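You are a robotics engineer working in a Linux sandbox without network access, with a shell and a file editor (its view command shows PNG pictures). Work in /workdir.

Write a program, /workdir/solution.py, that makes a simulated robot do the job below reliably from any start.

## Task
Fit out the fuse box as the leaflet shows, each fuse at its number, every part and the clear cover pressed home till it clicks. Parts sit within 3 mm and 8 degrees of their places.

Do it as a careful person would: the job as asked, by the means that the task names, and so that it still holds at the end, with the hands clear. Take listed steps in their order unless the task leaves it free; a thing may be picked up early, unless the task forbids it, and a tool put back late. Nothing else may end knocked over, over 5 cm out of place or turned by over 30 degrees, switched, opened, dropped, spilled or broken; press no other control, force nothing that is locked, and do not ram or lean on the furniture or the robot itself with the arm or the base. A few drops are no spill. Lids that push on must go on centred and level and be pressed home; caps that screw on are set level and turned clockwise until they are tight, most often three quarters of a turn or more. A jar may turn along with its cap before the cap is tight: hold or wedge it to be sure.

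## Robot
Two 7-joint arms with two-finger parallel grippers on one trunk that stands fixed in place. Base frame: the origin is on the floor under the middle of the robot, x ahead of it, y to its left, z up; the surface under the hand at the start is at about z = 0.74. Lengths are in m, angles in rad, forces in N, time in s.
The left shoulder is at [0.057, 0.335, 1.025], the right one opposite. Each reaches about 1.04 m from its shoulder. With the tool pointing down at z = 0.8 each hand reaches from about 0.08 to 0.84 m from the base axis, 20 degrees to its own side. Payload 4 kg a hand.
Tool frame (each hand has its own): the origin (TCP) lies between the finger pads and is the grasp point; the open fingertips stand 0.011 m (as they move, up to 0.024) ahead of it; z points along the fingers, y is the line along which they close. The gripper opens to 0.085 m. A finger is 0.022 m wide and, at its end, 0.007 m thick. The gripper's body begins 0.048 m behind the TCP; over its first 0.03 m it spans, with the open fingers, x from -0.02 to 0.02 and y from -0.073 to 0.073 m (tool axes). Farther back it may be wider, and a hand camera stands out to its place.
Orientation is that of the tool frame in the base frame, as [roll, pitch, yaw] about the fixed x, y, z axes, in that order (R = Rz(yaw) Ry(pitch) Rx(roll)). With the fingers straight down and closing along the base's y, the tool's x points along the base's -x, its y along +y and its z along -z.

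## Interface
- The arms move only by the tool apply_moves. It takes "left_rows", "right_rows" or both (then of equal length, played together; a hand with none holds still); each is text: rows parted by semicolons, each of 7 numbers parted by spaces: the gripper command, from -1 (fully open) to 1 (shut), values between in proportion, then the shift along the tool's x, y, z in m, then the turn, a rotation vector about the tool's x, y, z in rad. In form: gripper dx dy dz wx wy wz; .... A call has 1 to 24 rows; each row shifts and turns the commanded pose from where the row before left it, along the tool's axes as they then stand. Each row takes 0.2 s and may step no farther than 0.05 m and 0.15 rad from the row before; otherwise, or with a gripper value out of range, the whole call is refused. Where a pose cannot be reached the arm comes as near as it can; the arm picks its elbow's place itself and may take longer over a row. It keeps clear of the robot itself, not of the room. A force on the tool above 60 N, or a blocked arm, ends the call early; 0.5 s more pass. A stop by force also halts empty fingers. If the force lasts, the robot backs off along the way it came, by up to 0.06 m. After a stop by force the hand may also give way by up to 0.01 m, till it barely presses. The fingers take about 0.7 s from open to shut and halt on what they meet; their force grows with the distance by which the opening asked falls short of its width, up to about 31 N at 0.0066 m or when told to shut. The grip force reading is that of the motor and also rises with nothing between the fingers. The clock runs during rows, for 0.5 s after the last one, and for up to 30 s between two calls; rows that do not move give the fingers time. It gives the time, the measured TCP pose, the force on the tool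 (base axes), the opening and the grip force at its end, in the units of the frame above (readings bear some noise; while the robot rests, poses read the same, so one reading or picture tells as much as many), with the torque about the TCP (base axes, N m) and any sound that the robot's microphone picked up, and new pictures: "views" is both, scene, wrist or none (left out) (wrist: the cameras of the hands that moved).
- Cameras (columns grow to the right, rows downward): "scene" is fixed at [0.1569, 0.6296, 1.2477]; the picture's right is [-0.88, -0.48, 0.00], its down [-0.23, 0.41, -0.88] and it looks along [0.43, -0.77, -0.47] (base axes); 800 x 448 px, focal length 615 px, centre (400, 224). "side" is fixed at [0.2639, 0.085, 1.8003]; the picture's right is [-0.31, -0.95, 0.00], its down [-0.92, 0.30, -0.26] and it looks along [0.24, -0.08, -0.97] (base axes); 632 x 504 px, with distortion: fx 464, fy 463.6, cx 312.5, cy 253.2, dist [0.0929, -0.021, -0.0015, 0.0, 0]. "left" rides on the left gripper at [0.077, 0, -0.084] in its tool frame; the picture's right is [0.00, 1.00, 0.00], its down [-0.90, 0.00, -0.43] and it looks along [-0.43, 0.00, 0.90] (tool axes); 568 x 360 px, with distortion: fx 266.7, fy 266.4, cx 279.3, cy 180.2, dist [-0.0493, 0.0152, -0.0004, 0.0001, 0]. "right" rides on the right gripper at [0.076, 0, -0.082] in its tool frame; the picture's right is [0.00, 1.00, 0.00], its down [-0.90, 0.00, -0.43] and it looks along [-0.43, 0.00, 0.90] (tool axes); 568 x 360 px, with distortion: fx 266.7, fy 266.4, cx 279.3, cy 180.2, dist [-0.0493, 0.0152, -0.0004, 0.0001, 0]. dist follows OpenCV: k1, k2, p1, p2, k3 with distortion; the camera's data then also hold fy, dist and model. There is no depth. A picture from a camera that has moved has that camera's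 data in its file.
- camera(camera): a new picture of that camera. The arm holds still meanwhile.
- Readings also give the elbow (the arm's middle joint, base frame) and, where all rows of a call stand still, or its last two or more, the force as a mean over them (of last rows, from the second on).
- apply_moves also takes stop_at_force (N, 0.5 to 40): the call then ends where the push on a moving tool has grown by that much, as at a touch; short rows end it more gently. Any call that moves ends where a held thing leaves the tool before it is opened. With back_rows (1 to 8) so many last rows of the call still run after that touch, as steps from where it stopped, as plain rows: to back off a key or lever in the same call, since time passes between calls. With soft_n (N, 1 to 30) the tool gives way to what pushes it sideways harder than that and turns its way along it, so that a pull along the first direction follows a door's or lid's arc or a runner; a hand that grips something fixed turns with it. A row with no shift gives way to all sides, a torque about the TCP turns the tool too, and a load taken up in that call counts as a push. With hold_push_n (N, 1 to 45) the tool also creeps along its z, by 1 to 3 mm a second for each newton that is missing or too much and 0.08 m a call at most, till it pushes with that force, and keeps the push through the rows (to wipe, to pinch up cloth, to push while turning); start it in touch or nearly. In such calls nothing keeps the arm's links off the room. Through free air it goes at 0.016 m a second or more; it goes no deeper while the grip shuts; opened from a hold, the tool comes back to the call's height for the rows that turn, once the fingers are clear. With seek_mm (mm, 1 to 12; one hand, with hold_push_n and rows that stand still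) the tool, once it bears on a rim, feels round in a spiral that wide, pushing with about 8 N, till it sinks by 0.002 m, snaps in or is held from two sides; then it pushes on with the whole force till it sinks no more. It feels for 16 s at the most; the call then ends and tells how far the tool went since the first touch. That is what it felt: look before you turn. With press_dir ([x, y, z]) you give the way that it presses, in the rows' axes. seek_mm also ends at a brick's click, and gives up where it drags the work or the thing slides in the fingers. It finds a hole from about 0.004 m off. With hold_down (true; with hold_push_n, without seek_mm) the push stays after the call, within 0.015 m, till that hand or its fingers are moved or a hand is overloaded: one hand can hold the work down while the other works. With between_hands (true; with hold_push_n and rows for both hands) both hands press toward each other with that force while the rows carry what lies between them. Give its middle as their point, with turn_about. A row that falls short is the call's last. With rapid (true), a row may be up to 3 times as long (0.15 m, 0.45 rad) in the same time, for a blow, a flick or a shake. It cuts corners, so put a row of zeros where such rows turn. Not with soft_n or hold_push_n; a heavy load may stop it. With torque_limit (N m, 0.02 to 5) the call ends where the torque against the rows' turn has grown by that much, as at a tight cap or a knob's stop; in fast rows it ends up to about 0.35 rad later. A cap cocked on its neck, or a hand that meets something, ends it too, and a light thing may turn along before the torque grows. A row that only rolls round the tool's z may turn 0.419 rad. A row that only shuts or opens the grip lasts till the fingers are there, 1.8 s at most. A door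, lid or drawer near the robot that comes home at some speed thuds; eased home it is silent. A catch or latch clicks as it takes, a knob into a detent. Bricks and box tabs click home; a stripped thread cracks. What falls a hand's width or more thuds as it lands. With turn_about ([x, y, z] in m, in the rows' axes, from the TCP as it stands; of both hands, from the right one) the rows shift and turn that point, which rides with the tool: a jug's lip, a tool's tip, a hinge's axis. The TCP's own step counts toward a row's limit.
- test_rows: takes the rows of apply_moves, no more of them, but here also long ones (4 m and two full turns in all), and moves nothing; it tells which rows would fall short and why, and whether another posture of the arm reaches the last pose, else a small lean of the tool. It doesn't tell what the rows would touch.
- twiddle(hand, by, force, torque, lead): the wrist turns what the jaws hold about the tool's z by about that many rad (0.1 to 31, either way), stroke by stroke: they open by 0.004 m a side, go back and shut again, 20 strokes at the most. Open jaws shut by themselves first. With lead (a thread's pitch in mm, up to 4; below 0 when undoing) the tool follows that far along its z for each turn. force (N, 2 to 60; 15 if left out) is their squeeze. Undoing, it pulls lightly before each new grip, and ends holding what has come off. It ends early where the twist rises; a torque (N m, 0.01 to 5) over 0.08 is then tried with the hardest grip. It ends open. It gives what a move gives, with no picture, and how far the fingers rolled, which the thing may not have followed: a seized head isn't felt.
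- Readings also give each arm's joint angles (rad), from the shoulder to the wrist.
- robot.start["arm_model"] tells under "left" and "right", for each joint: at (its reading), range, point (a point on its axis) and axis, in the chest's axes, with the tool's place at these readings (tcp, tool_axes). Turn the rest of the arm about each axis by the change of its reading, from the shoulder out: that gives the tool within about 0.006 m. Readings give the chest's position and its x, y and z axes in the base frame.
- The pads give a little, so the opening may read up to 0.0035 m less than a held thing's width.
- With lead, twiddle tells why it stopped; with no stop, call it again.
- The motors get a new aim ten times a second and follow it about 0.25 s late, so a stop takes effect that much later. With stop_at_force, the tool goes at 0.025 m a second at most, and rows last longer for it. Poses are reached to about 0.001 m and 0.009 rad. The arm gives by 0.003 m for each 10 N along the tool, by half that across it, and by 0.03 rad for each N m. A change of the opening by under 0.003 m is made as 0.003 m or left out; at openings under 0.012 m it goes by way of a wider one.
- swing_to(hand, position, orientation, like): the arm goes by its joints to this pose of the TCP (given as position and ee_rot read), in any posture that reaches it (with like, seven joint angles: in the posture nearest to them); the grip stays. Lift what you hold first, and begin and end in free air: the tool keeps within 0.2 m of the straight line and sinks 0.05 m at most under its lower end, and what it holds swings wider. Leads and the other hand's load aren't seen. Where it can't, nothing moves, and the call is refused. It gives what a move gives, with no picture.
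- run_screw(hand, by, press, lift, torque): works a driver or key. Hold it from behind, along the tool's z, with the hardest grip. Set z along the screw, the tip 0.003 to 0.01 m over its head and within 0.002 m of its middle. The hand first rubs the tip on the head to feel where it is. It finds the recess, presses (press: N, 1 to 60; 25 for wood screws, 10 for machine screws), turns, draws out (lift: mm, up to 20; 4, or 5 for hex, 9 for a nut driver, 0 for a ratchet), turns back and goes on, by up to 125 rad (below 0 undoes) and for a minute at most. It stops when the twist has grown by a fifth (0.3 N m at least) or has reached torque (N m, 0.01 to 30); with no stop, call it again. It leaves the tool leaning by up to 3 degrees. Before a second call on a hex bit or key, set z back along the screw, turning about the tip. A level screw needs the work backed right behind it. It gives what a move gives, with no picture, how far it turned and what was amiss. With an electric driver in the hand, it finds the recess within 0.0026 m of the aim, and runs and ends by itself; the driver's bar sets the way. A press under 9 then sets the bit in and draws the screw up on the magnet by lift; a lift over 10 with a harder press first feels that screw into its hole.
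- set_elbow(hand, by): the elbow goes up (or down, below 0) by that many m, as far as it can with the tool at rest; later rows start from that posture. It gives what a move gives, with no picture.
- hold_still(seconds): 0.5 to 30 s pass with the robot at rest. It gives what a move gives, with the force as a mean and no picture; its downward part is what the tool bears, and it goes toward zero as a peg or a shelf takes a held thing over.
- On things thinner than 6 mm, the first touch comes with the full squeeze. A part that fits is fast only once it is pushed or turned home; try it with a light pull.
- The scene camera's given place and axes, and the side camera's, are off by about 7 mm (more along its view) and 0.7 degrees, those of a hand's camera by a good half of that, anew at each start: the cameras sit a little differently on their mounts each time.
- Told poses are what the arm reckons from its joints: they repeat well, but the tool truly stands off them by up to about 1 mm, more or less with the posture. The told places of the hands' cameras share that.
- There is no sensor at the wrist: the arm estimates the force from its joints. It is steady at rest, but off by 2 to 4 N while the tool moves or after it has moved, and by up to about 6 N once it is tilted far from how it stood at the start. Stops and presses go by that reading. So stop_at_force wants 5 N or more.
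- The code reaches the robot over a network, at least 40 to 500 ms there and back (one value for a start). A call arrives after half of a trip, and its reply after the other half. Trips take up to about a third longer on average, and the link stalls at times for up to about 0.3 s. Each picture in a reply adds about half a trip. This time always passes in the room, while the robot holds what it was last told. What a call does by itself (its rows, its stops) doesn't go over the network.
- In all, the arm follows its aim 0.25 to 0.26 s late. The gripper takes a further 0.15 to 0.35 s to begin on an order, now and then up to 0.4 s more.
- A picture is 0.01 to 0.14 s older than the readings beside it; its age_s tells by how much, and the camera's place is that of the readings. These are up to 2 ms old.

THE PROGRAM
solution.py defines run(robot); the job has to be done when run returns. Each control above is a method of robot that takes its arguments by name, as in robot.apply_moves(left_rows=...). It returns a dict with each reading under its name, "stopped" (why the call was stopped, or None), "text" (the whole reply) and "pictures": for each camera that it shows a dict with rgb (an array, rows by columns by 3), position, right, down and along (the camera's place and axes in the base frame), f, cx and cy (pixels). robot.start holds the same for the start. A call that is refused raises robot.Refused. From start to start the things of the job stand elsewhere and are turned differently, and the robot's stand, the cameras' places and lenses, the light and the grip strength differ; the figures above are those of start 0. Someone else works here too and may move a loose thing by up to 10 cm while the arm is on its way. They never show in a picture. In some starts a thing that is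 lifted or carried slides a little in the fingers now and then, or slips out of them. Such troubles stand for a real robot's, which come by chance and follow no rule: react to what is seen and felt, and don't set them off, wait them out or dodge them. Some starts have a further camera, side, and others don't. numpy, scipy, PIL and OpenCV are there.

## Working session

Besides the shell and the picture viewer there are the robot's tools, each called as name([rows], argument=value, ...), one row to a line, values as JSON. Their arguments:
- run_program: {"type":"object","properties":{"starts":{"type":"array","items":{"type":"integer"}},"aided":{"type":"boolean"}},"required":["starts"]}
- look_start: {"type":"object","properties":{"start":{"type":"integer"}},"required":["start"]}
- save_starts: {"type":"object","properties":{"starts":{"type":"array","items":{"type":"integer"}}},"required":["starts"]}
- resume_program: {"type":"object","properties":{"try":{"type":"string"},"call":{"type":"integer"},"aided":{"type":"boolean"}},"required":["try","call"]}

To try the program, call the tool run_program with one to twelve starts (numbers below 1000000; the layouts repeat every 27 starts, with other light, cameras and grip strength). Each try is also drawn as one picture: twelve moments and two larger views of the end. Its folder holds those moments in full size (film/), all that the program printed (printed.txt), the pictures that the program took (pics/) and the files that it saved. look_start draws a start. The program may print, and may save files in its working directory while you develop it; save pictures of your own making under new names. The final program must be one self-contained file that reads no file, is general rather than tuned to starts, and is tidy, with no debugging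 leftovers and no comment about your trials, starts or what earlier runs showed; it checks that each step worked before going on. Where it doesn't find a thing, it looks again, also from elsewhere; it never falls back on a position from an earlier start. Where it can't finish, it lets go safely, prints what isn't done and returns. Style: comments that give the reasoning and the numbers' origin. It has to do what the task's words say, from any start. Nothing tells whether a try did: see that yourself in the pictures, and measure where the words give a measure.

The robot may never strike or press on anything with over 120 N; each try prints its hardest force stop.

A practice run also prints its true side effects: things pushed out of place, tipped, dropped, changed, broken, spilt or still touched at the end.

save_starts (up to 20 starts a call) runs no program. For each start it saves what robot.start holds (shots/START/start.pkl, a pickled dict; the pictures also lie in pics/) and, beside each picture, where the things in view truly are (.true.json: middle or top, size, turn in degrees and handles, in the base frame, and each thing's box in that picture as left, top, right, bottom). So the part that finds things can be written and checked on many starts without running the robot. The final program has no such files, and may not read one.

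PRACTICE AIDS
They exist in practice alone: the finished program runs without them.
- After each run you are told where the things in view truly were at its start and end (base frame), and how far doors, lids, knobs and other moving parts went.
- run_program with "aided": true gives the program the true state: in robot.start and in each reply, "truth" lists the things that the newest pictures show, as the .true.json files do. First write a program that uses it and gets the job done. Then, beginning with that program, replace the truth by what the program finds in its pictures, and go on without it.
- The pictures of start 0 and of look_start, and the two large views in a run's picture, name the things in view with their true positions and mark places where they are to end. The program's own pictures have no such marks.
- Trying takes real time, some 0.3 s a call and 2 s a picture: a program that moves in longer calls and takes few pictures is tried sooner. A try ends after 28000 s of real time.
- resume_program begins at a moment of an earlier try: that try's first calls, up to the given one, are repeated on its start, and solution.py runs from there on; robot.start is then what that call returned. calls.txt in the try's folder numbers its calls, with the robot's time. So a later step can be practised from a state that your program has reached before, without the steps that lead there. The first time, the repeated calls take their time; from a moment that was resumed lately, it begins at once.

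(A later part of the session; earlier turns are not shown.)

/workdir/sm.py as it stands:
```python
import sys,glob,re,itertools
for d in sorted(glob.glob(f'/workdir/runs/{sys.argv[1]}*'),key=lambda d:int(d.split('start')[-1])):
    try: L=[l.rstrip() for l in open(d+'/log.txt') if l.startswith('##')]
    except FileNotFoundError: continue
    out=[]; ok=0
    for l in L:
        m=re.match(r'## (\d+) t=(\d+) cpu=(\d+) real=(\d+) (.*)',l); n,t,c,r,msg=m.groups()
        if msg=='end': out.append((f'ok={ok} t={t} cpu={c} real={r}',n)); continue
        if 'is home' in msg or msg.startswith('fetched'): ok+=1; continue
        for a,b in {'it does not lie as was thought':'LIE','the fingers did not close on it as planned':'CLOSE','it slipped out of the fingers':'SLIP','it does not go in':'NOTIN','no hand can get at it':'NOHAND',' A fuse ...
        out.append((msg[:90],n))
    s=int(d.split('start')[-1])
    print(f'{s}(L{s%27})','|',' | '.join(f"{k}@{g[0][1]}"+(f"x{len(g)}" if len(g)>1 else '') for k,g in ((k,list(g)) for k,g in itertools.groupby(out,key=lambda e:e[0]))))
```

run_program(starts=[118,119,120,122,123,128,129,130,131,132,133,134])

```text
start 118: the program ran to its end; ended at 1747 s after 1214 calls; force stops 0; side effects: none; picture: runs/039_start118/film.png
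truly, at the start (base frame, m): green thirty amp fuse middle [0.678, 0.2, 0.757], turned -90.0 degrees; blue fifteen amp fuse middle [0.51, 0.137, 0.743], turned 152.0 degrees; red ten amp fuse middle [0.674, 0.08, 0.747], turned -120.0 degrees; orange five amp fuse middle [0.437, 0.185, 0.743], turned 63.0 degrees; yellow twenty amp fuse middle [0.636, 0.07, 0.743], turned 107.0 degrees; red ten amp fuse middle [0.578, 0.2, 0.757], turned -90.0 degrees; purple three amp fuse middle [0.678, 0.16, 0.757], turned -90.0 degrees; blue fifteen amp fuse middle [0.736, 0.252, 0.743], turned -47.0 degrees; black relay middle [0.51, -0.506, 0.747], turned -24.0 degrees; white relay middle [0.565, -0.561, 0.747], turned 126.0 degrees; white relay middle [0.756, -0.161, 0.747], turned 20.0 degrees; black relay middle [0.78, -0.25, 0.747], turned -37.0 degrees; round flasher middle [0.722, -0.408, 0.754], turned 110.0 degrees; brown diode middle [0.691, -0.306, 0.745], turned 78.0 degrees; blue igniter middle [0.509, -0.162, 0.752], turned 21.0 degrees; clear fuse cover middle [0.836, 0.162, 0.753], turned -17.0 degrees
truly, at the end (base frame, m): green thirty amp fuse middle [0.597, -0.012, 0.775], turned 90.0 degrees; blue fifteen amp fuse middle [0.597, -0.028, 0.775], turned -90.0 degrees; red ten amp fuse middle [0.597, -0.044, 0.775], turned 90.0 degrees; orange five amp fuse middle [0.597, -0.06, 0.775], turned -90.0 degrees; yellow twenty amp fuse middle [0.597, -0.076, 0.775], turned -90.0 degrees; red ten amp fuse middle [0.597, -0.092, 0.775], turned -90.0 degrees; purple three amp fuse middle [0.597, -0.108, 0.775], turned 90.0 degrees; blue fifteen amp fuse middle [0.597, -0.124, 0.775], turned 90.0 degrees; black relay middle [0.665, -0.012, 0.781], turned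 -90.0 degrees; white relay middle [0.665, -0.048, 0.781], turned -90.0 degrees; white relay middle [0.665, -0.084, 0.781], turned -90.0 degrees; black relay middle [0.665, -0.12, 0.781], turned -90.0 degrees; round flasher middle [0.665, -0.162, 0.786], turned -88.0 degrees; brown diode middle [0.597, -0.166, 0.778], turned -90.0 degrees; blue igniter middle [0.633, -0.214, 0.79], turned -90.0 degrees; clear fuse cover middle [0.597, -0.068, 0.778], turned -90.0 degrees

start 119: the program ran to its end; ended at 2002 s after 1147 calls; force stops 0; side effects: none; picture: runs/039_start119/film.png
truly, at the start (base frame, m): green thirty amp fuse middle [0.452, 0.23, 0.743], turned 134.0 degrees; blue fifteen amp fuse middle [0.528, 0.31, 0.757], turned -90.0 degrees; red ten amp fuse middle [0.719, 0.164, 0.743], turned -32.0 degrees; orange five amp fuse middle [0.493, 0.396, 0.743], turned -177.0 degrees; yellow twenty amp fuse middle [0.538, 0.225, 0.746], turned -90.0 degrees; red ten amp fuse middle [0.485, 0.334, 0.743], turned 92.0 degrees; purple three amp fuse middle [0.628, 0.31, 0.757], turned -90.0 degrees; blue fifteen amp fuse middle [0.657, 0.396, 0.743], turned -112.0 degrees; black relay middle [0.71, -0.457, 0.747], turned 119.0 degrees; white relay middle [0.427, -0.123, 0.747], turned 68.0 degrees; white relay middle [0.691, -0.07, 0.747], turned -66.0 degrees; black relay middle [0.731, -0.132, 0.747], turned -133.0 degrees; round flasher middle [0.612, -0.164, 0.757], turned 93.0 degrees; brown diode middle [0.482, -0.059, 0.745], turned 152.0 degrees; blue igniter middle [0.725, -0.229, 0.752], turned -72.0 degrees; clear fuse cover middle [0.723, 0.343, 0.753], turned -106.0 degrees
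truly, at the end (base frame, m): green thirty amp fuse middle [0.547, 0.138, 0.775], turned -90.0 degrees; blue fifteen amp fuse middle [0.546, 0.122, 0.775], turned -90.0 degrees; red ten amp fuse middle [0.546, 0.106, 0.775], turned -90.0 degrees; orange five amp fuse middle [0.547, 0.09, 0.775], turned -90.0 degrees; yellow twenty amp fuse middle [0.547, 0.074, 0.775], turned -90.0 degrees; red ten amp fuse middle [0.546, 0.058, 0.775], turned -90.0 degrees; purple three amp fuse middle [0.546, 0.042, 0.775], turned -90.0 degrees; blue fifteen amp fuse middle [0.546, 0.026, 0.775], turned -90.0 degrees; black relay middle [0.615, 0.138, 0.781], turned -90.0 degrees; white relay middle [0.615, 0.102, 0.781], turned -90.0 degrees; white relay middle [0.615, 0.066, 0.781], turned -90.0 degrees; black relay middle [0.615, 0.03, 0.781], turned -90.0 degrees; round flasher middle [0.615, -0.012, 0.786], turned -91.0 degrees; brown diode middle [0.547, -0.016, 0.778], turned -90.0 degrees; blue igniter middle [0.583, -0.064, 0.79], turned -90.0 degrees; clear fuse cover middle [0.547, 0.082, 0.778], turned 90.0 degrees

start 120: the program ran to its end; ended at 1746 s after 944 calls; force stops 0; side effects: none; picture: runs/039_start120/film.png
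truly, at the start (base frame, m): green thirty amp fuse middle [0.716, 0.214, 0.743], turned -25.0 degrees; blue fifteen amp fuse middle [0.422, 0.118, 0.743], turned -127.0 degrees; red ten amp fuse middle [0.672, 0.121, 0.743], turned 125.0 degrees; orange five amp fuse middle [0.442, 0.297, 0.743], turned -70.0 degrees; yellow twenty amp fuse middle [0.461, 0.072, 0.743], turned 105.0 degrees; red ten amp fuse middle [0.591, 0.098, 0.743], turned -14.0 degrees; purple three amp fuse middle [0.628, 0.16, 0.757], turned -90.0 degrees; blue fifteen amp fuse middle [0.64, 0.281, 0.746], turned 90.0 degrees; black relay middle [0.407, -0.251, 0.747], turned 170.0 degrees; white relay middle [0.46, -0.048, 0.747], turned 159.0 degrees; white relay middle [0.396, -0.325, 0.747], turned 51.0 degrees; black relay middle [0.701, -0.425, 0.747], turned -21.0 degrees; round flasher middle [0.711, -0.329, 0.754], turned -115.0 degrees; brown diode middle [0.468, -0.317, 0.745], turned -54.0 degrees; blue igniter middle [0.824, -0.437, 0.752], turned -18.0 degrees; clear fuse cover middle [0.726, 0.089, 0.753], turned -92.0 degrees
truly, at the end (base frame, m): green thirty amp fuse middle [0.547, -0.012, 0.775], turned -90.0 degrees; blue fifteen amp fuse middle [0.547, -0.028, 0.775], turned -90.0 degrees; red ten amp fuse middle [0.547, -0.092, 0.775], turned -90.0 degrees; orange five amp fuse middle [0.548, -0.06, 0.775], turned -90.0 degrees; yellow twenty amp fuse middle [0.547, -0.076, 0.775], turned -90.0 degrees; red ten amp fuse middle [0.547, -0.044, 0.775], turned -90.0 degrees; purple three amp fuse middle [0.546, -0.108, 0.775], turned -90.0 degrees; blue fifteen amp fuse middle [0.546, -0.124, 0.775], turned -90.0 degrees; black relay middle [0.615, -0.012,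 0.781], turned -90.0 degrees; white relay middle [0.615, -0.084, 0.781], turned -90.0 degrees; white relay middle [0.615, -0.048, 0.781], turned -90.0 degrees; black relay middle [0.615, -0.12, 0.781], turned -90.0 degrees; round flasher middle [0.615, -0.162, 0.786], turned -92.0 degrees; brown diode middle [0.546, -0.166, 0.778], turned -90.0 degrees; blue igniter middle [0.583, -0.214, 0.79], turned -90.0 degrees; clear fuse cover middle [0.547, -0.068, 0.778], turned -90.0 degrees

start 122: the program ran to its end; ended at 1628 s after 934 calls; force stops 0; side effects: none; picture: runs/039_start122/film.png
truly, at the start (base frame, m): green thirty amp fuse middle [0.678, 0.3, 0.757], turned -90.0 degrees; blue fifteen amp fuse middle [0.423, 0.127, 0.743], turned 33.0 degrees; red ten amp fuse middle [0.667, 0.181, 0.747], turned -95.0 degrees; orange five amp fuse middle [0.72, 0.33, 0.743], turned -20.0 degrees; yellow twenty amp fuse middle [0.474, 0.14, 0.743], turned -172.0 degrees; red ten amp fuse middle [0.578, 0.3, 0.757], turned -90.0 degrees; purple three amp fuse middle [0.528, 0.257, 0.743], turned 34.0 degrees; blue fifteen amp fuse middle [0.63, 0.301, 0.743], turned -136.0 degrees; black relay middle [0.428, -0.029, 0.747], turned -161.0 degrees; white relay middle [0.744, -0.229, 0.747], turned 130.0 degrees; white relay middle [0.509, -0.514, 0.747], turned -157.0 degrees; black relay middle [0.581, -0.218, 0.752], turned 87.0 degrees; round flasher middle [0.519, 0.018, 0.754], turned -124.0 degrees; brown diode middle [0.757, -0.009, 0.745], turned -86.0 degrees; blue igniter middle [0.496, -0.364, 0.752], turned 176.0 degrees; clear fuse cover middle [0.778, 0.233, 0.753], turned -60.0 degrees
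truly, at the end (base frame, m): green thirty amp fuse middle [0.597, 0.088, 0.775], turned 90.0 degrees; blue fifteen amp fuse middle [0.597, 0.072, 0.775], turned -90.0 degrees; red ten amp fuse middle [0.597, 0.056, 0.775], turned -90.0 degrees; orange five amp fuse middle [0.597, 0.04, 0.775], turned -90.0 degrees; yellow twenty amp fuse middle [0.597, 0.024, 0.775], turned -90.0 degrees; red ten amp fuse middle [0.597, 0.008, 0.775], turned 90.0 degrees; purple three amp fuse middle [0.597, -0.008, 0.775], turned -90.0 degrees; blue fifteen amp fuse middle [0.597, -0.024, 0.775], turned -90.0 degrees; black relay middle [0.665, -0.02, 0.781], turned -90.0 degrees; white relay middle [0.665, 0.016, 0.782], turned -90.0 degrees; white relay middle [0.665, 0.052, 0.781], turned -90.0 degrees; black relay middle [0.665, 0.088, 0.781], turned -90.0 degrees; round flasher middle [0.665, -0.062, 0.786], turned -86.0 degrees; brown diode middle [0.596, -0.066, 0.778], turned -90.0 degrees; blue igniter middle [0.633, -0.114, 0.79], turned -90.0 degrees; clear fuse cover middle [0.597, 0.032, 0.778], turned -90.0 degrees

start 123: the program ran to its end; ended at 1710 s after 987 calls; force stops 0; side effects: none; picture: runs/039_start123/film.png
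truly, at the start (base frame, m): green thirty amp fuse middle [0.667, 0.322, 0.749], turned -176.0 degrees; blue fifteen amp fuse middle [0.487, 0.182, 0.743], turned 143.0 degrees; red ten amp fuse middle [0.628, 0.119, 0.743], turned -47.0 degrees; orange five amp fuse middle [0.64, 0.376, 0.743], turned -108.0 degrees; yellow twenty amp fuse middle [0.546, 0.14, 0.743], turned -153.0 degrees; red ten amp fuse middle [0.36, 0.195, 0.743], turned 147.0 degrees; purple three amp fuse middle [0.639, 0.211, 0.743], turned 58.0 degrees; blue fifteen amp fuse middle [0.754, 0.293, 0.743], turned -30.0 degrees; black relay middle [0.45, -0.217, 0.747], turned -44.0 degrees; white relay middle [0.746, -0.182, 0.747], turned -97.0 degrees; white relay middle [0.4, -0.359, 0.747], turned 121.0 degrees; black relay middle [0.492, -0.062, 0.747], turned 5.0 degrees; round flasher middle [0.506, 0.041, 0.754], turned -127.0 degrees; brown diode middle [0.593, -0.257, 0.749], turned 70.0 degrees; blue igniter middle [0.477, -0.391, 0.752], turned -84.0 degrees; clear fuse cover middle [0.737, 0.162, 0.753], turned 64.0 degrees
truly, at the end (base frame, m): green thirty amp fuse middle [0.598, 0.038, 0.775], turned -90.0 degrees; blue fifteen amp fuse middle [0.597, 0.022, 0.775], turned -90.0 degrees; red ten amp fuse middle [0.597, 0.006, 0.775], turned -90.0 degrees; orange five amp fuse middle [0.597, -0.01, 0.775], turned -90.0 degrees; yellow twenty amp fuse middle [0.598, -0.026, 0.775], turned -90.0 degrees; red ten amp fuse middle [0.597, -0.042, 0.775], turned -90.0 degrees; purple three amp fuse middle [0.597, -0.058, 0.775], turned -90.0 degrees; blue fifteen amp fuse middle [0.596, -0.074, 0.775], turned -90.0 degrees; black relay middle [0.665, 0.038, 0.781], turned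 -90.0 degrees; white relay middle [0.665, -0.034, 0.781], turned -90.0 degrees; white relay middle [0.665, 0.002, 0.781], turned -90.0 degrees; black relay middle [0.665, -0.07, 0.782], turned -90.0 degrees; round flasher middle [0.665, -0.112, 0.786], turned -86.0 degrees; brown diode middle [0.596, -0.116, 0.778], turned 90.0 degrees; blue igniter middle [0.633, -0.164, 0.79], turned -90.0 degrees; clear fuse cover middle [0.597, -0.018, 0.778], turned -90.0 degrees

start 128: the program ran to its end; ended at 1484 s after 980 calls; force stops 0; side effects: none; picture: runs/039_start128/film.png
truly, at the start (base frame, m): green thirty amp fuse middle [0.678, 0.3, 0.757], turned -90.0 degrees; blue fifteen amp fuse middle [0.467, 0.28, 0.743], turned 64.0 degrees; red ten amp fuse middle [0.749, 0.166, 0.743], turned 23.0 degrees; orange five amp fuse middle [0.524, 0.298, 0.743], turned -75.0 degrees; yellow twenty amp fuse middle [0.441, 0.175, 0.743], turned -55.0 degrees; red ten amp fuse middle [0.415, 0.305, 0.743], turned 10.0 degrees; purple three amp fuse middle [0.631, 0.344, 0.743], turned 171.0 degrees; blue fifteen amp fuse middle [0.592, 0.451, 0.743], turned 113.0 degrees; black relay middle [0.753, -0.109, 0.747], turned 109.0 degrees; white relay middle [0.742, -0.385, 0.747], turned 114.0 degrees; white relay middle [0.602, -0.21, 0.747], turned -48.0 degrees; black relay middle [0.455, -0.454, 0.747], turned 162.0 degrees; round flasher middle [0.705, -0.221, 0.757], turned -32.0 degrees; brown diode middle [0.432, -0.099, 0.745], turned -113.0 degrees; blue igniter middle [0.474, -0.248, 0.752], turned -83.0 degrees; clear fuse cover middle [0.767, 0.291, 0.753], turned 94.0 degrees
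truly, at the end (base frame, m): green thirty amp fuse middle [0.598, 0.088, 0.775], turned 90.0 degrees; blue fifteen amp fuse middle [0.598, 0.072, 0.775], turned -90.0 degrees; red ten amp fuse middle [0.597, 0.056, 0.775], turned -90.0 degrees; orange five amp fuse middle [0.596, 0.04, 0.775], turned -90.0 degrees; yellow twenty amp fuse middle [0.598, 0.024, 0.775], turned 90.0 degrees; red ten amp fuse middle [0.597, 0.008, 0.775], turned -90.0 degrees; purple three amp fuse middle [0.597, -0.008, 0.775], turned -90.0 degrees; blue fifteen amp fuse middle [0.597, -0.024, 0.775], turned -90.0 degrees; black relay middle [0.665, -0.02, 0.782], turned -90.0 degrees; white relay middle [0.665, 0.052, 0.781], turned -90.0 degrees; white relay middle [0.665, 0.016, 0.782], turned -90.0 degrees; black relay middle [0.665, 0.088, 0.781], turned -90.0 degrees; round flasher middle [0.665, -0.062, 0.786], turned -89.0 degrees; brown diode middle [0.597, -0.066, 0.778], turned -90.0 degrees; blue igniter middle [0.633, -0.114, 0.79], turned -90.0 degrees; clear fuse cover middle [0.597, 0.032, 0.778], turned 90.0 degrees

start 129: the program ran to its end; ended at 1331 s after 931 calls; force stops 0; side effects: none; picture: runs/039_start129/film.png
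truly, at the start (base frame, m): green thirty amp fuse middle [0.628, 0.25, 0.757], turned -90.0 degrees; blue fifteen amp fuse middle [0.391, 0.224, 0.743], turned -26.0 degrees; red ten amp fuse middle [0.702, 0.124, 0.743], turned 167.0 degrees; orange five amp fuse middle [0.583, 0.387, 0.743], turned 153.0 degrees; yellow twenty amp fuse middle [0.593, 0.142, 0.743], turned -28.0 degrees; red ten amp fuse middle [0.418, 0.285, 0.743], turned -119.0 degrees; purple three amp fuse middle [0.628, 0.21, 0.757], turned -90.0 degrees; blue fifteen amp fuse middle [0.675, 0.275, 0.743], turned 161.0 degrees; black relay middle [0.582, -0.262, 0.747], turned 79.0 degrees; white relay middle [0.424, -0.151, 0.747], turned -48.0 degrees; white relay middle [0.513, -0.258, 0.747], turned -11.0 degrees; black relay middle [0.698, -0.305, 0.747], turned 96.0 degrees; round flasher middle [0.721, -0.097, 0.754], turned -95.0 degrees; brown diode middle [0.374, -0.413, 0.745], turned -149.0 degrees; blue igniter middle [0.609, -0.503, 0.755], turned -90.0 degrees; clear fuse cover middle [0.825, 0.23, 0.753], turned 162.0 degrees
truly, at the end (base frame, m): green thirty amp fuse middle [0.548, 0.038, 0.775], turned 90.0 degrees; blue fifteen amp fuse middle [0.547, 0.022, 0.775], turned -90.0 degrees; red ten amp fuse middle [0.547, 0.006, 0.775], turned -90.0 degrees; orange five amp fuse middle [0.547, -0.01, 0.775], turned -90.0 degrees; yellow twenty amp fuse middle [0.547, -0.026, 0.775], turned -90.0 degrees; red ten amp fuse middle [0.547, -0.042, 0.775], turned -90.0 degrees; purple three amp fuse middle [0.547, -0.058, 0.775], turned -90.0 degrees; blue fifteen amp fuse middle [0.547, -0.074, 0.775], turned -90.0 degrees; black relay middle [0.615, 0.038, 0.781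], turned -90.0 degrees; white relay middle [0.615, -0.034, 0.781], turned -90.0 degrees; white relay middle [0.615, 0.002, 0.781], turned -90.0 degrees; black relay middle [0.615, -0.07, 0.781], turned -90.0 degrees; round flasher middle [0.615, -0.112, 0.786], turned -88.0 degrees; brown diode middle [0.547, -0.116, 0.778], turned -90.0 degrees; blue igniter middle [0.583, -0.164, 0.79], turned -90.0 degrees; clear fuse cover middle [0.547, -0.018, 0.778], turned 90.0 degrees

start 130: the program ran to its end; ended at 2109 s after 1402 calls; force stops 0; side effects: none; picture: runs/039_start130/film.png
truly, at the start (base frame, m): green thirty amp fuse middle [0.573, 0.276, 0.743], turned -84.0 degrees; blue fifteen amp fuse middle [0.465, 0.212, 0.743], turned 33.0 degrees; red ten amp fuse middle [0.592, 0.133, 0.743], turned 47.0 degrees; orange five amp fuse middle [0.41, 0.281, 0.743], turned 166.0 degrees; yellow twenty amp fuse middle [0.507, 0.14, 0.746], turned 175.0 degrees; red ten amp fuse middle [0.528, 0.25, 0.757], turned -90.0 degrees; purple three amp fuse middle [0.721, 0.235, 0.743], turned -39.0 degrees; blue fifteen amp fuse middle [0.543, 0.344, 0.743], turned -31.0 degrees; black relay middle [0.84, -0.248, 0.747], turned 75.0 degrees; white relay middle [0.699, -0.293, 0.747], turned -10.0 degrees; white relay middle [0.745, -0.339, 0.747], turned -87.0 degrees; black relay middle [0.455, -0.215, 0.747], turned 175.0 degrees; round flasher middle [0.534, -0.542, 0.754], turned 89.0 degrees; brown diode middle [0.519, -0.565, 0.745], turned -82.0 degrees; blue igniter middle [0.418, -0.468, 0.752], turned -133.0 degrees; clear fuse cover middle [0.716, 0.131, 0.753], turned -92.0 degrees
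truly, at the end (base frame, m): green thirty amp fuse middle [0.547, 0.038, 0.775], turned -90.0 degrees; blue fifteen amp fuse middle [0.548, 0.022, 0.775], turned -90.0 degrees; red ten amp fuse middle [0.547, 0.006, 0.775], turned 90.0 degrees; orange five amp fuse middle [0.547, -0.01, 0.775], turned -90.0 degrees; yellow twenty amp fuse middle [0.546, -0.026, 0.775], turned -90.0 degrees; red ten amp fuse middle [0.547, -0.042, 0.775], turned -90.0 degrees; purple three amp fuse middle [0.547, -0.058, 0.775], turned -90.0 degrees; blue fifteen amp fuse middle [0.547, -0.074, 0.775], turned -90.0 degrees; black relay middle [0.615, -0.07, 0.782], turned -90.0 degrees; white relay middle [0.615, 0.002, 0.781], turned -90.0 degrees; white relay middle [0.615, -0.034, 0.781], turned -90.0 degrees; black relay middle [0.615, 0.038, 0.782], turned -90.0 degrees; round flasher middle [0.615, -0.112, 0.786], turned 91.0 degrees; brown diode middle [0.547, -0.116, 0.778], turned -90.0 degrees; blue igniter middle [0.583, -0.164, 0.79], turned -90.0 degrees; clear fuse cover middle [0.547, -0.018, 0.778], turned -90.0 degrees

start 131: the program ran to its end; ended at 1858 s after 1122 calls; force stops 0; side effects: none; picture: runs/039_start131/film.png
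truly, at the start (base frame, m): green thirty amp fuse middle [0.705, 0.207, 0.743], turned 85.0 degrees; blue fifteen amp fuse middle [0.404, 0.095, 0.743], turned -130.0 degrees; red ten amp fuse middle [0.719, 0.056, 0.743], turned -54.0 degrees; orange five amp fuse middle [0.616, 0.406, 0.743], turned -144.0 degrees; yellow twenty amp fuse middle [0.543, 0.187, 0.759], turned -26.0 degrees; red ten amp fuse middle [0.485, 0.242, 0.743], turned 14.0 degrees; purple three amp fuse middle [0.744, 0.175, 0.743], turned 97.0 degrees; blue fifteen amp fuse middle [0.606, 0.356, 0.743], turned -108.0 degrees; black relay middle [0.446, -0.123, 0.747], turned -66.0 degrees; white relay middle [0.763, -0.393, 0.747], turned 94.0 degrees; white relay middle [0.732, -0.192, 0.747], turned 83.0 degrees; black relay middle [0.372, -0.24, 0.747], turned -87.0 degrees; round flasher middle [0.58, -0.507, 0.754], turned -157.0 degrees; brown diode middle [0.668, -0.218, 0.752], turned 64.0 degrees; blue igniter middle [0.712, -0.299, 0.752], turned 75.0 degrees; clear fuse cover middle [0.693, 0.12, 0.753], turned -172.0 degrees
truly, at the end (base frame, m): green thirty amp fuse middle [0.547, 0.038, 0.775], turned -90.0 degrees; blue fifteen amp fuse middle [0.547, 0.022, 0.775], turned -90.0 degrees; red ten amp fuse middle [0.547, 0.006, 0.775], turned 90.0 degrees; orange five amp fuse middle [0.547, -0.01, 0.775], turned -90.0 degrees; yellow twenty amp fuse middle [0.547, -0.026, 0.775], turned 90.0 degrees; red ten amp fuse middle [0.547, -0.042, 0.775], turned -90.0 degrees; purple three amp fuse middle [0.547, -0.058, 0.775], turned -90.0 degrees; blue fifteen amp fuse middle [0.546, -0.074, 0.775], turned -90.0 degrees; black relay middle [0.615, -0.07, 0.781],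 turned -90.0 degrees; white relay middle [0.615, 0.002, 0.782], turned -90.0 degrees; white relay middle [0.615, -0.034, 0.781], turned -90.0 degrees; black relay middle [0.615, 0.038, 0.781], turned -90.0 degrees; round flasher middle [0.615, -0.112, 0.786], turned -91.0 degrees; brown diode middle [0.547, -0.116, 0.778], turned -90.0 degrees; blue igniter middle [0.583, -0.164, 0.79], turned -90.0 degrees; clear fuse cover middle [0.547, -0.018, 0.778], turned 90.0 degrees

start 132: the program ran to its end; ended at 1393 s after 974 calls; force stops 0; side effects: none; picture: runs/039_start132/film.png
truly, at the start (base frame, m): green thirty amp fuse middle [0.678, 0.3, 0.757], turned -90.0 degrees; blue fifteen amp fuse middle [0.444, 0.209, 0.743], turned -124.0 degrees; red ten amp fuse middle [0.651, 0.17, 0.743], turned -153.0 degrees; orange five amp fuse middle [0.474, 0.394, 0.743], turned -23.0 degrees; yellow twenty amp fuse middle [0.438, 0.108, 0.743], turned 163.0 degrees; red ten amp fuse middle [0.617, 0.206, 0.743], turned 52.0 degrees; purple three amp fuse middle [0.529, 0.145, 0.743], turned -21.0 degrees; blue fifteen amp fuse middle [0.678, 0.34, 0.757], turned -90.0 degrees; black relay middle [0.779, -0.057, 0.747], turned -66.0 degrees; white relay middle [0.507, -0.132, 0.747], turned -4.0 degrees; white relay middle [0.791, -0.321, 0.747], turned -150.0 degrees; black relay middle [0.453, -0.34, 0.747], turned 151.0 degrees; round flasher middle [0.629, -0.258, 0.754], turned -17.0 degrees; brown diode middle [0.769, -0.129, 0.745], turned 132.0 degrees; blue igniter middle [0.488, -0.195, 0.752], turned 127.0 degrees; clear fuse cover middle [0.788, 0.119, 0.753], turned -89.0 degrees
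truly, at the end (base frame, m): green thirty amp fuse middle [0.597, 0.088, 0.775], turned 90.0 degrees; blue fifteen amp fuse middle [0.598, 0.072, 0.775], turned -90.0 degrees; red ten amp fuse middle [0.597, 0.056, 0.775], turned -90.0 degrees; orange five amp fuse middle [0.597, 0.04, 0.775], turned -90.0 degrees; yellow twenty amp fuse middle [0.597, 0.024, 0.775], turned -90.0 degrees; red ten amp fuse middle [0.597, 0.008, 0.775], turned -90.0 degrees; purple three amp fuse middle [0.597, -0.008, 0.775], turned -90.0 degrees; blue fifteen amp fuse middle [0.597, -0.024, 0.775], turned -90.0 degrees; black relay middle [0.665, -0.02, 0.781], turned -90.0 degrees; white relay middle [0.665, 0.052, 0.781], turned -90.0 degrees; white relay middle [0.665, 0.016, 0.781], turned -90.0 degrees; black relay middle [0.665, 0.088, 0.781], turned -90.0 degrees; round flasher middle [0.665, -0.062, 0.786], turned -92.0 degrees; brown diode middle [0.597, -0.066, 0.778], turned -90.0 degrees; blue igniter middle [0.633, -0.114, 0.79], turned -91.0 degrees; clear fuse cover middle [0.597, 0.032, 0.778], turned -90.0 degrees

start 133: the program ran to its end; ended at 1525 s after 996 calls; force stops 0; side effects: none; picture: runs/039_start133/film.png
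truly, at the start (base frame, m): green thirty amp fuse middle [0.628, 0.25, 0.757], turned -90.0 degrees; blue fifteen amp fuse middle [0.477, 0.193, 0.743], turned 169.0 degrees; red ten amp fuse middle [0.686, 0.209, 0.743], turned 83.0 degrees; orange five amp fuse middle [0.443, 0.245, 0.743], turned 160.0 degrees; yellow twenty amp fuse middle [0.733, 0.089, 0.743], turned 161.0 degrees; red ten amp fuse middle [0.463, 0.127, 0.743], turned 112.0 degrees; purple three amp fuse middle [0.628, 0.21, 0.757], turned -90.0 degrees; blue fifteen amp fuse middle [0.723, 0.367, 0.743], turned -30.0 degrees; black relay middle [0.573, -0.462, 0.747], turned 148.0 degrees; white relay middle [0.423, -0.141, 0.747], turned -50.0 degrees; white relay middle [0.686, -0.309, 0.747], turned 85.0 degrees; black relay middle [0.44, -0.192, 0.747], turned -14.0 degrees; round flasher middle [0.708, -0.463, 0.754], turned -57.0 degrees; brown diode middle [0.479, -0.247, 0.745], turned 158.0 degrees; blue igniter middle [0.6, -0.262, 0.755], turned 115.0 degrees; clear fuse cover middle [0.849, 0.183, 0.753], turned 114.0 degrees
truly, at the end (base frame, m): green thirty amp fuse middle [0.548, 0.038, 0.775], turned -90.0 degrees; blue fifteen amp fuse middle [0.547, 0.022, 0.775], turned -90.0 degrees; red ten amp fuse middle [0.548, -0.042, 0.775], turned -90.0 degrees; orange five amp fuse middle [0.547, -0.01, 0.775], turned -90.0 degrees; yellow twenty amp fuse middle [0.546, -0.026, 0.775], turned -90.0 degrees; red ten amp fuse middle [0.547, 0.006, 0.775], turned -90.0 degrees; purple three amp fuse middle [0.547, -0.058, 0.775], turned 90.0 degrees; blue fifteen amp fuse middle [0.548, -0.074, 0.775], turned -90.0 degrees; black relay middle [0.615, 0.038, 0.781], turned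 -90.0 degrees; white relay middle [0.615, -0.034, 0.781], turned -90.0 degrees; white relay middle [0.615, 0.002, 0.781], turned -90.0 degrees; black relay middle [0.615, -0.07, 0.781], turned -90.0 degrees; round flasher middle [0.615, -0.112, 0.786], turned -86.0 degrees; brown diode middle [0.547, -0.116, 0.778], turned -90.0 degrees; blue igniter middle [0.583, -0.164, 0.79], turned -90.0 degrees; clear fuse cover middle [0.547, -0.018, 0.778], turned 90.0 degrees

start 134: the program ran to its end; ended at 1478 s after 987 calls; force stops 0; side effects: none; picture: runs/039_start134/film.png
truly, at the start (base frame, m): green thirty amp fuse middle [0.628, 0.4, 0.757], turned -90.0 degrees; blue fifteen amp fuse middle [0.582, 0.288, 0.743], turned 82.0 degrees; red ten amp fuse middle [0.685, 0.331, 0.743], turned 4.0 degrees; orange five amp fuse middle [0.333, 0.336, 0.743], turned 178.0 degrees; yellow twenty amp fuse middle [0.396, 0.245, 0.743], turned 5.0 degrees; red ten amp fuse middle [0.461, 0.425, 0.743], turned 104.0 degrees; purple three amp fuse middle [0.669, 0.399, 0.743], turned 171.0 degrees; blue fifteen amp fuse middle [0.605, 0.474, 0.745], turned -180.0 degrees; black relay middle [0.593, -0.332, 0.747], turned 85.0 degrees; white relay middle [0.442, 0.182, 0.747], turned 122.0 degrees; white relay middle [0.637, -0.118, 0.752], turned 87.0 degrees; black relay middle [0.446, -0.218, 0.747], turned -129.0 degrees; round flasher middle [0.655, -0.389, 0.754], turned -83.0 degrees; brown diode middle [0.683, 0.076, 0.745], turned 37.0 degrees; blue igniter middle [0.546, -0.092, 0.752], turned 107.0 degrees; clear fuse cover middle [0.809, 0.336, 0.753], turned -19.0 degrees
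truly, at the end (base frame, m): green thirty amp fuse middle [0.547, 0.188, 0.775], turned -90.0 degrees; blue fifteen amp fuse middle [0.547, 0.172, 0.775], turned -90.0 degrees; red ten amp fuse middle [0.547, 0.156, 0.775], turned -90.0 degrees; orange five amp fuse middle [0.547, 0.14, 0.775], turned -90.0 degrees; yellow twenty amp fuse middle [0.548, 0.124, 0.775], turned -90.0 degrees; red ten amp fuse middle [0.547, 0.108, 0.775], turned -90.0 degrees; purple three amp fuse middle [0.547, 0.092, 0.775], turned -90.0 degrees; blue fifteen amp fuse middle [0.548, 0.076, 0.775], turned -90.0 degrees; black relay middle [0.615, 0.188, 0.781], turned -90.0 degrees; white relay middle [0.615, 0.116, 0.781], turned -90.0 degrees; white relay middle [0.615, 0.152, 0.781], turned -90.0 degrees; black relay middle [0.615, 0.08, 0.781], turned -90.0 degrees; round flasher middle [0.615, 0.038, 0.786], turned -88.0 degrees; brown diode middle [0.547, 0.034, 0.778], turned -90.0 degrees; blue igniter middle [0.583, -0.014, 0.79], turned -90.0 degrees; clear fuse cover middle [0.547, 0.132, 0.778], turned -90.0 degrees
```

```bash
cd /workdir && python sm.py 039
```

```text
118(L10) | white relay: it will not lie ready@254 | white relay: SLIP@303 | black relay: LIE@396 | igniter: LIE@544 | red 10: CLOSE@775 | red 10: LIE@935 | red 10: SLIP@980 | blue 15: SLIP@1104 | ALL@1212 | ok=16 t=1747 cpu=164 real=2866@1214
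119(L11) | igniter: LIE@370 | blue 15: CLOSE@535x3 | blue 15: the left row 1 (left hand): the held thing left the tool; the commanded pose is n@611 | blue 15: NOHAND@978 | cover: NOTIN@1081x2 | ALL@1145 | ok=16 t=2002 cpu=150 real=3358@1147
120(L12) | black relay: LIE@101 | ALL@942 | ok=16 t=1745 cpu=122 real=2787@944
122(L14) | igniter: LIE@349 | blue 15: CLOSE@497 | ALL@932 | ok=16 t=1627 cpu=118 real=2547@934
123(L15) | igniter: LIE@366 | green 30: CLOSE@479x4 | ALL@985 | ok=16 t=1710 cpu=133 real=2831@987
128(L20) | black relay: CLOSE@112 | flasher: the arm cannot reach the socket@366 | igniter: LIE@439 | yellow 20: SLIP@743 | ALL@978 | ok=16 t=1484 cpu=152 real=2543@980
129(L21) | red 10: CLOSE@571 | ALL@929 | ok=16 t=1331 cpu=116 real=2192@931
130(L22) | white relay: SLIP@219 | black relay: LIE@271 | flasher: SLIP@376 | flasher: the right arm refused: it found no way there; nothing moved@437 | flasher: NOTIN@487 | flasher: the arm cannot reach the socket@522 | flasher: SLIP@524 | flasher: it did not click home@620 | igniter: LIE@691 | igniter: SLIP@713 | red 10: SLIP@935 | red 10: it has shifted in the fingers@969 | red 10: SLIP@994 | yellow 20: CLOSE@1097 | ALL@1400 | ok=16 t=2109 cpu=215 real=3433@1402
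131(L23) | white relay: CLOSE@194 | white relay: SLIP@232 | igniter: LIE@396 | red 10: SLIP@611 | yellow 20: SLIP@766x3 | ALL@1120 | ok=16 t=1858 cpu=163 real=3118@1122
132(L24) | igniter: SLIP@357 | igniter: the right row 1 (right hand): the held thing left the tool; the commanded pose is@358 | igniter: LIE@386 | green 30: SLIP@508 | orange 5: SLIP@687 | blue 15: SLIP@895 | ALL@972 | ok=16 t=1393 cpu=118 real=2328@974
133(L25) | igniter: LIE@414 | diode: LIE@456 | ALL@994 | ok=16 t=1525 cpu=133 real=2468@996
134(L26) | igniter: LIE@396 | blue 15: CLOSE@866 | ALL@985 | ok=16 t=1478 cpu=151 real=2487@987
```

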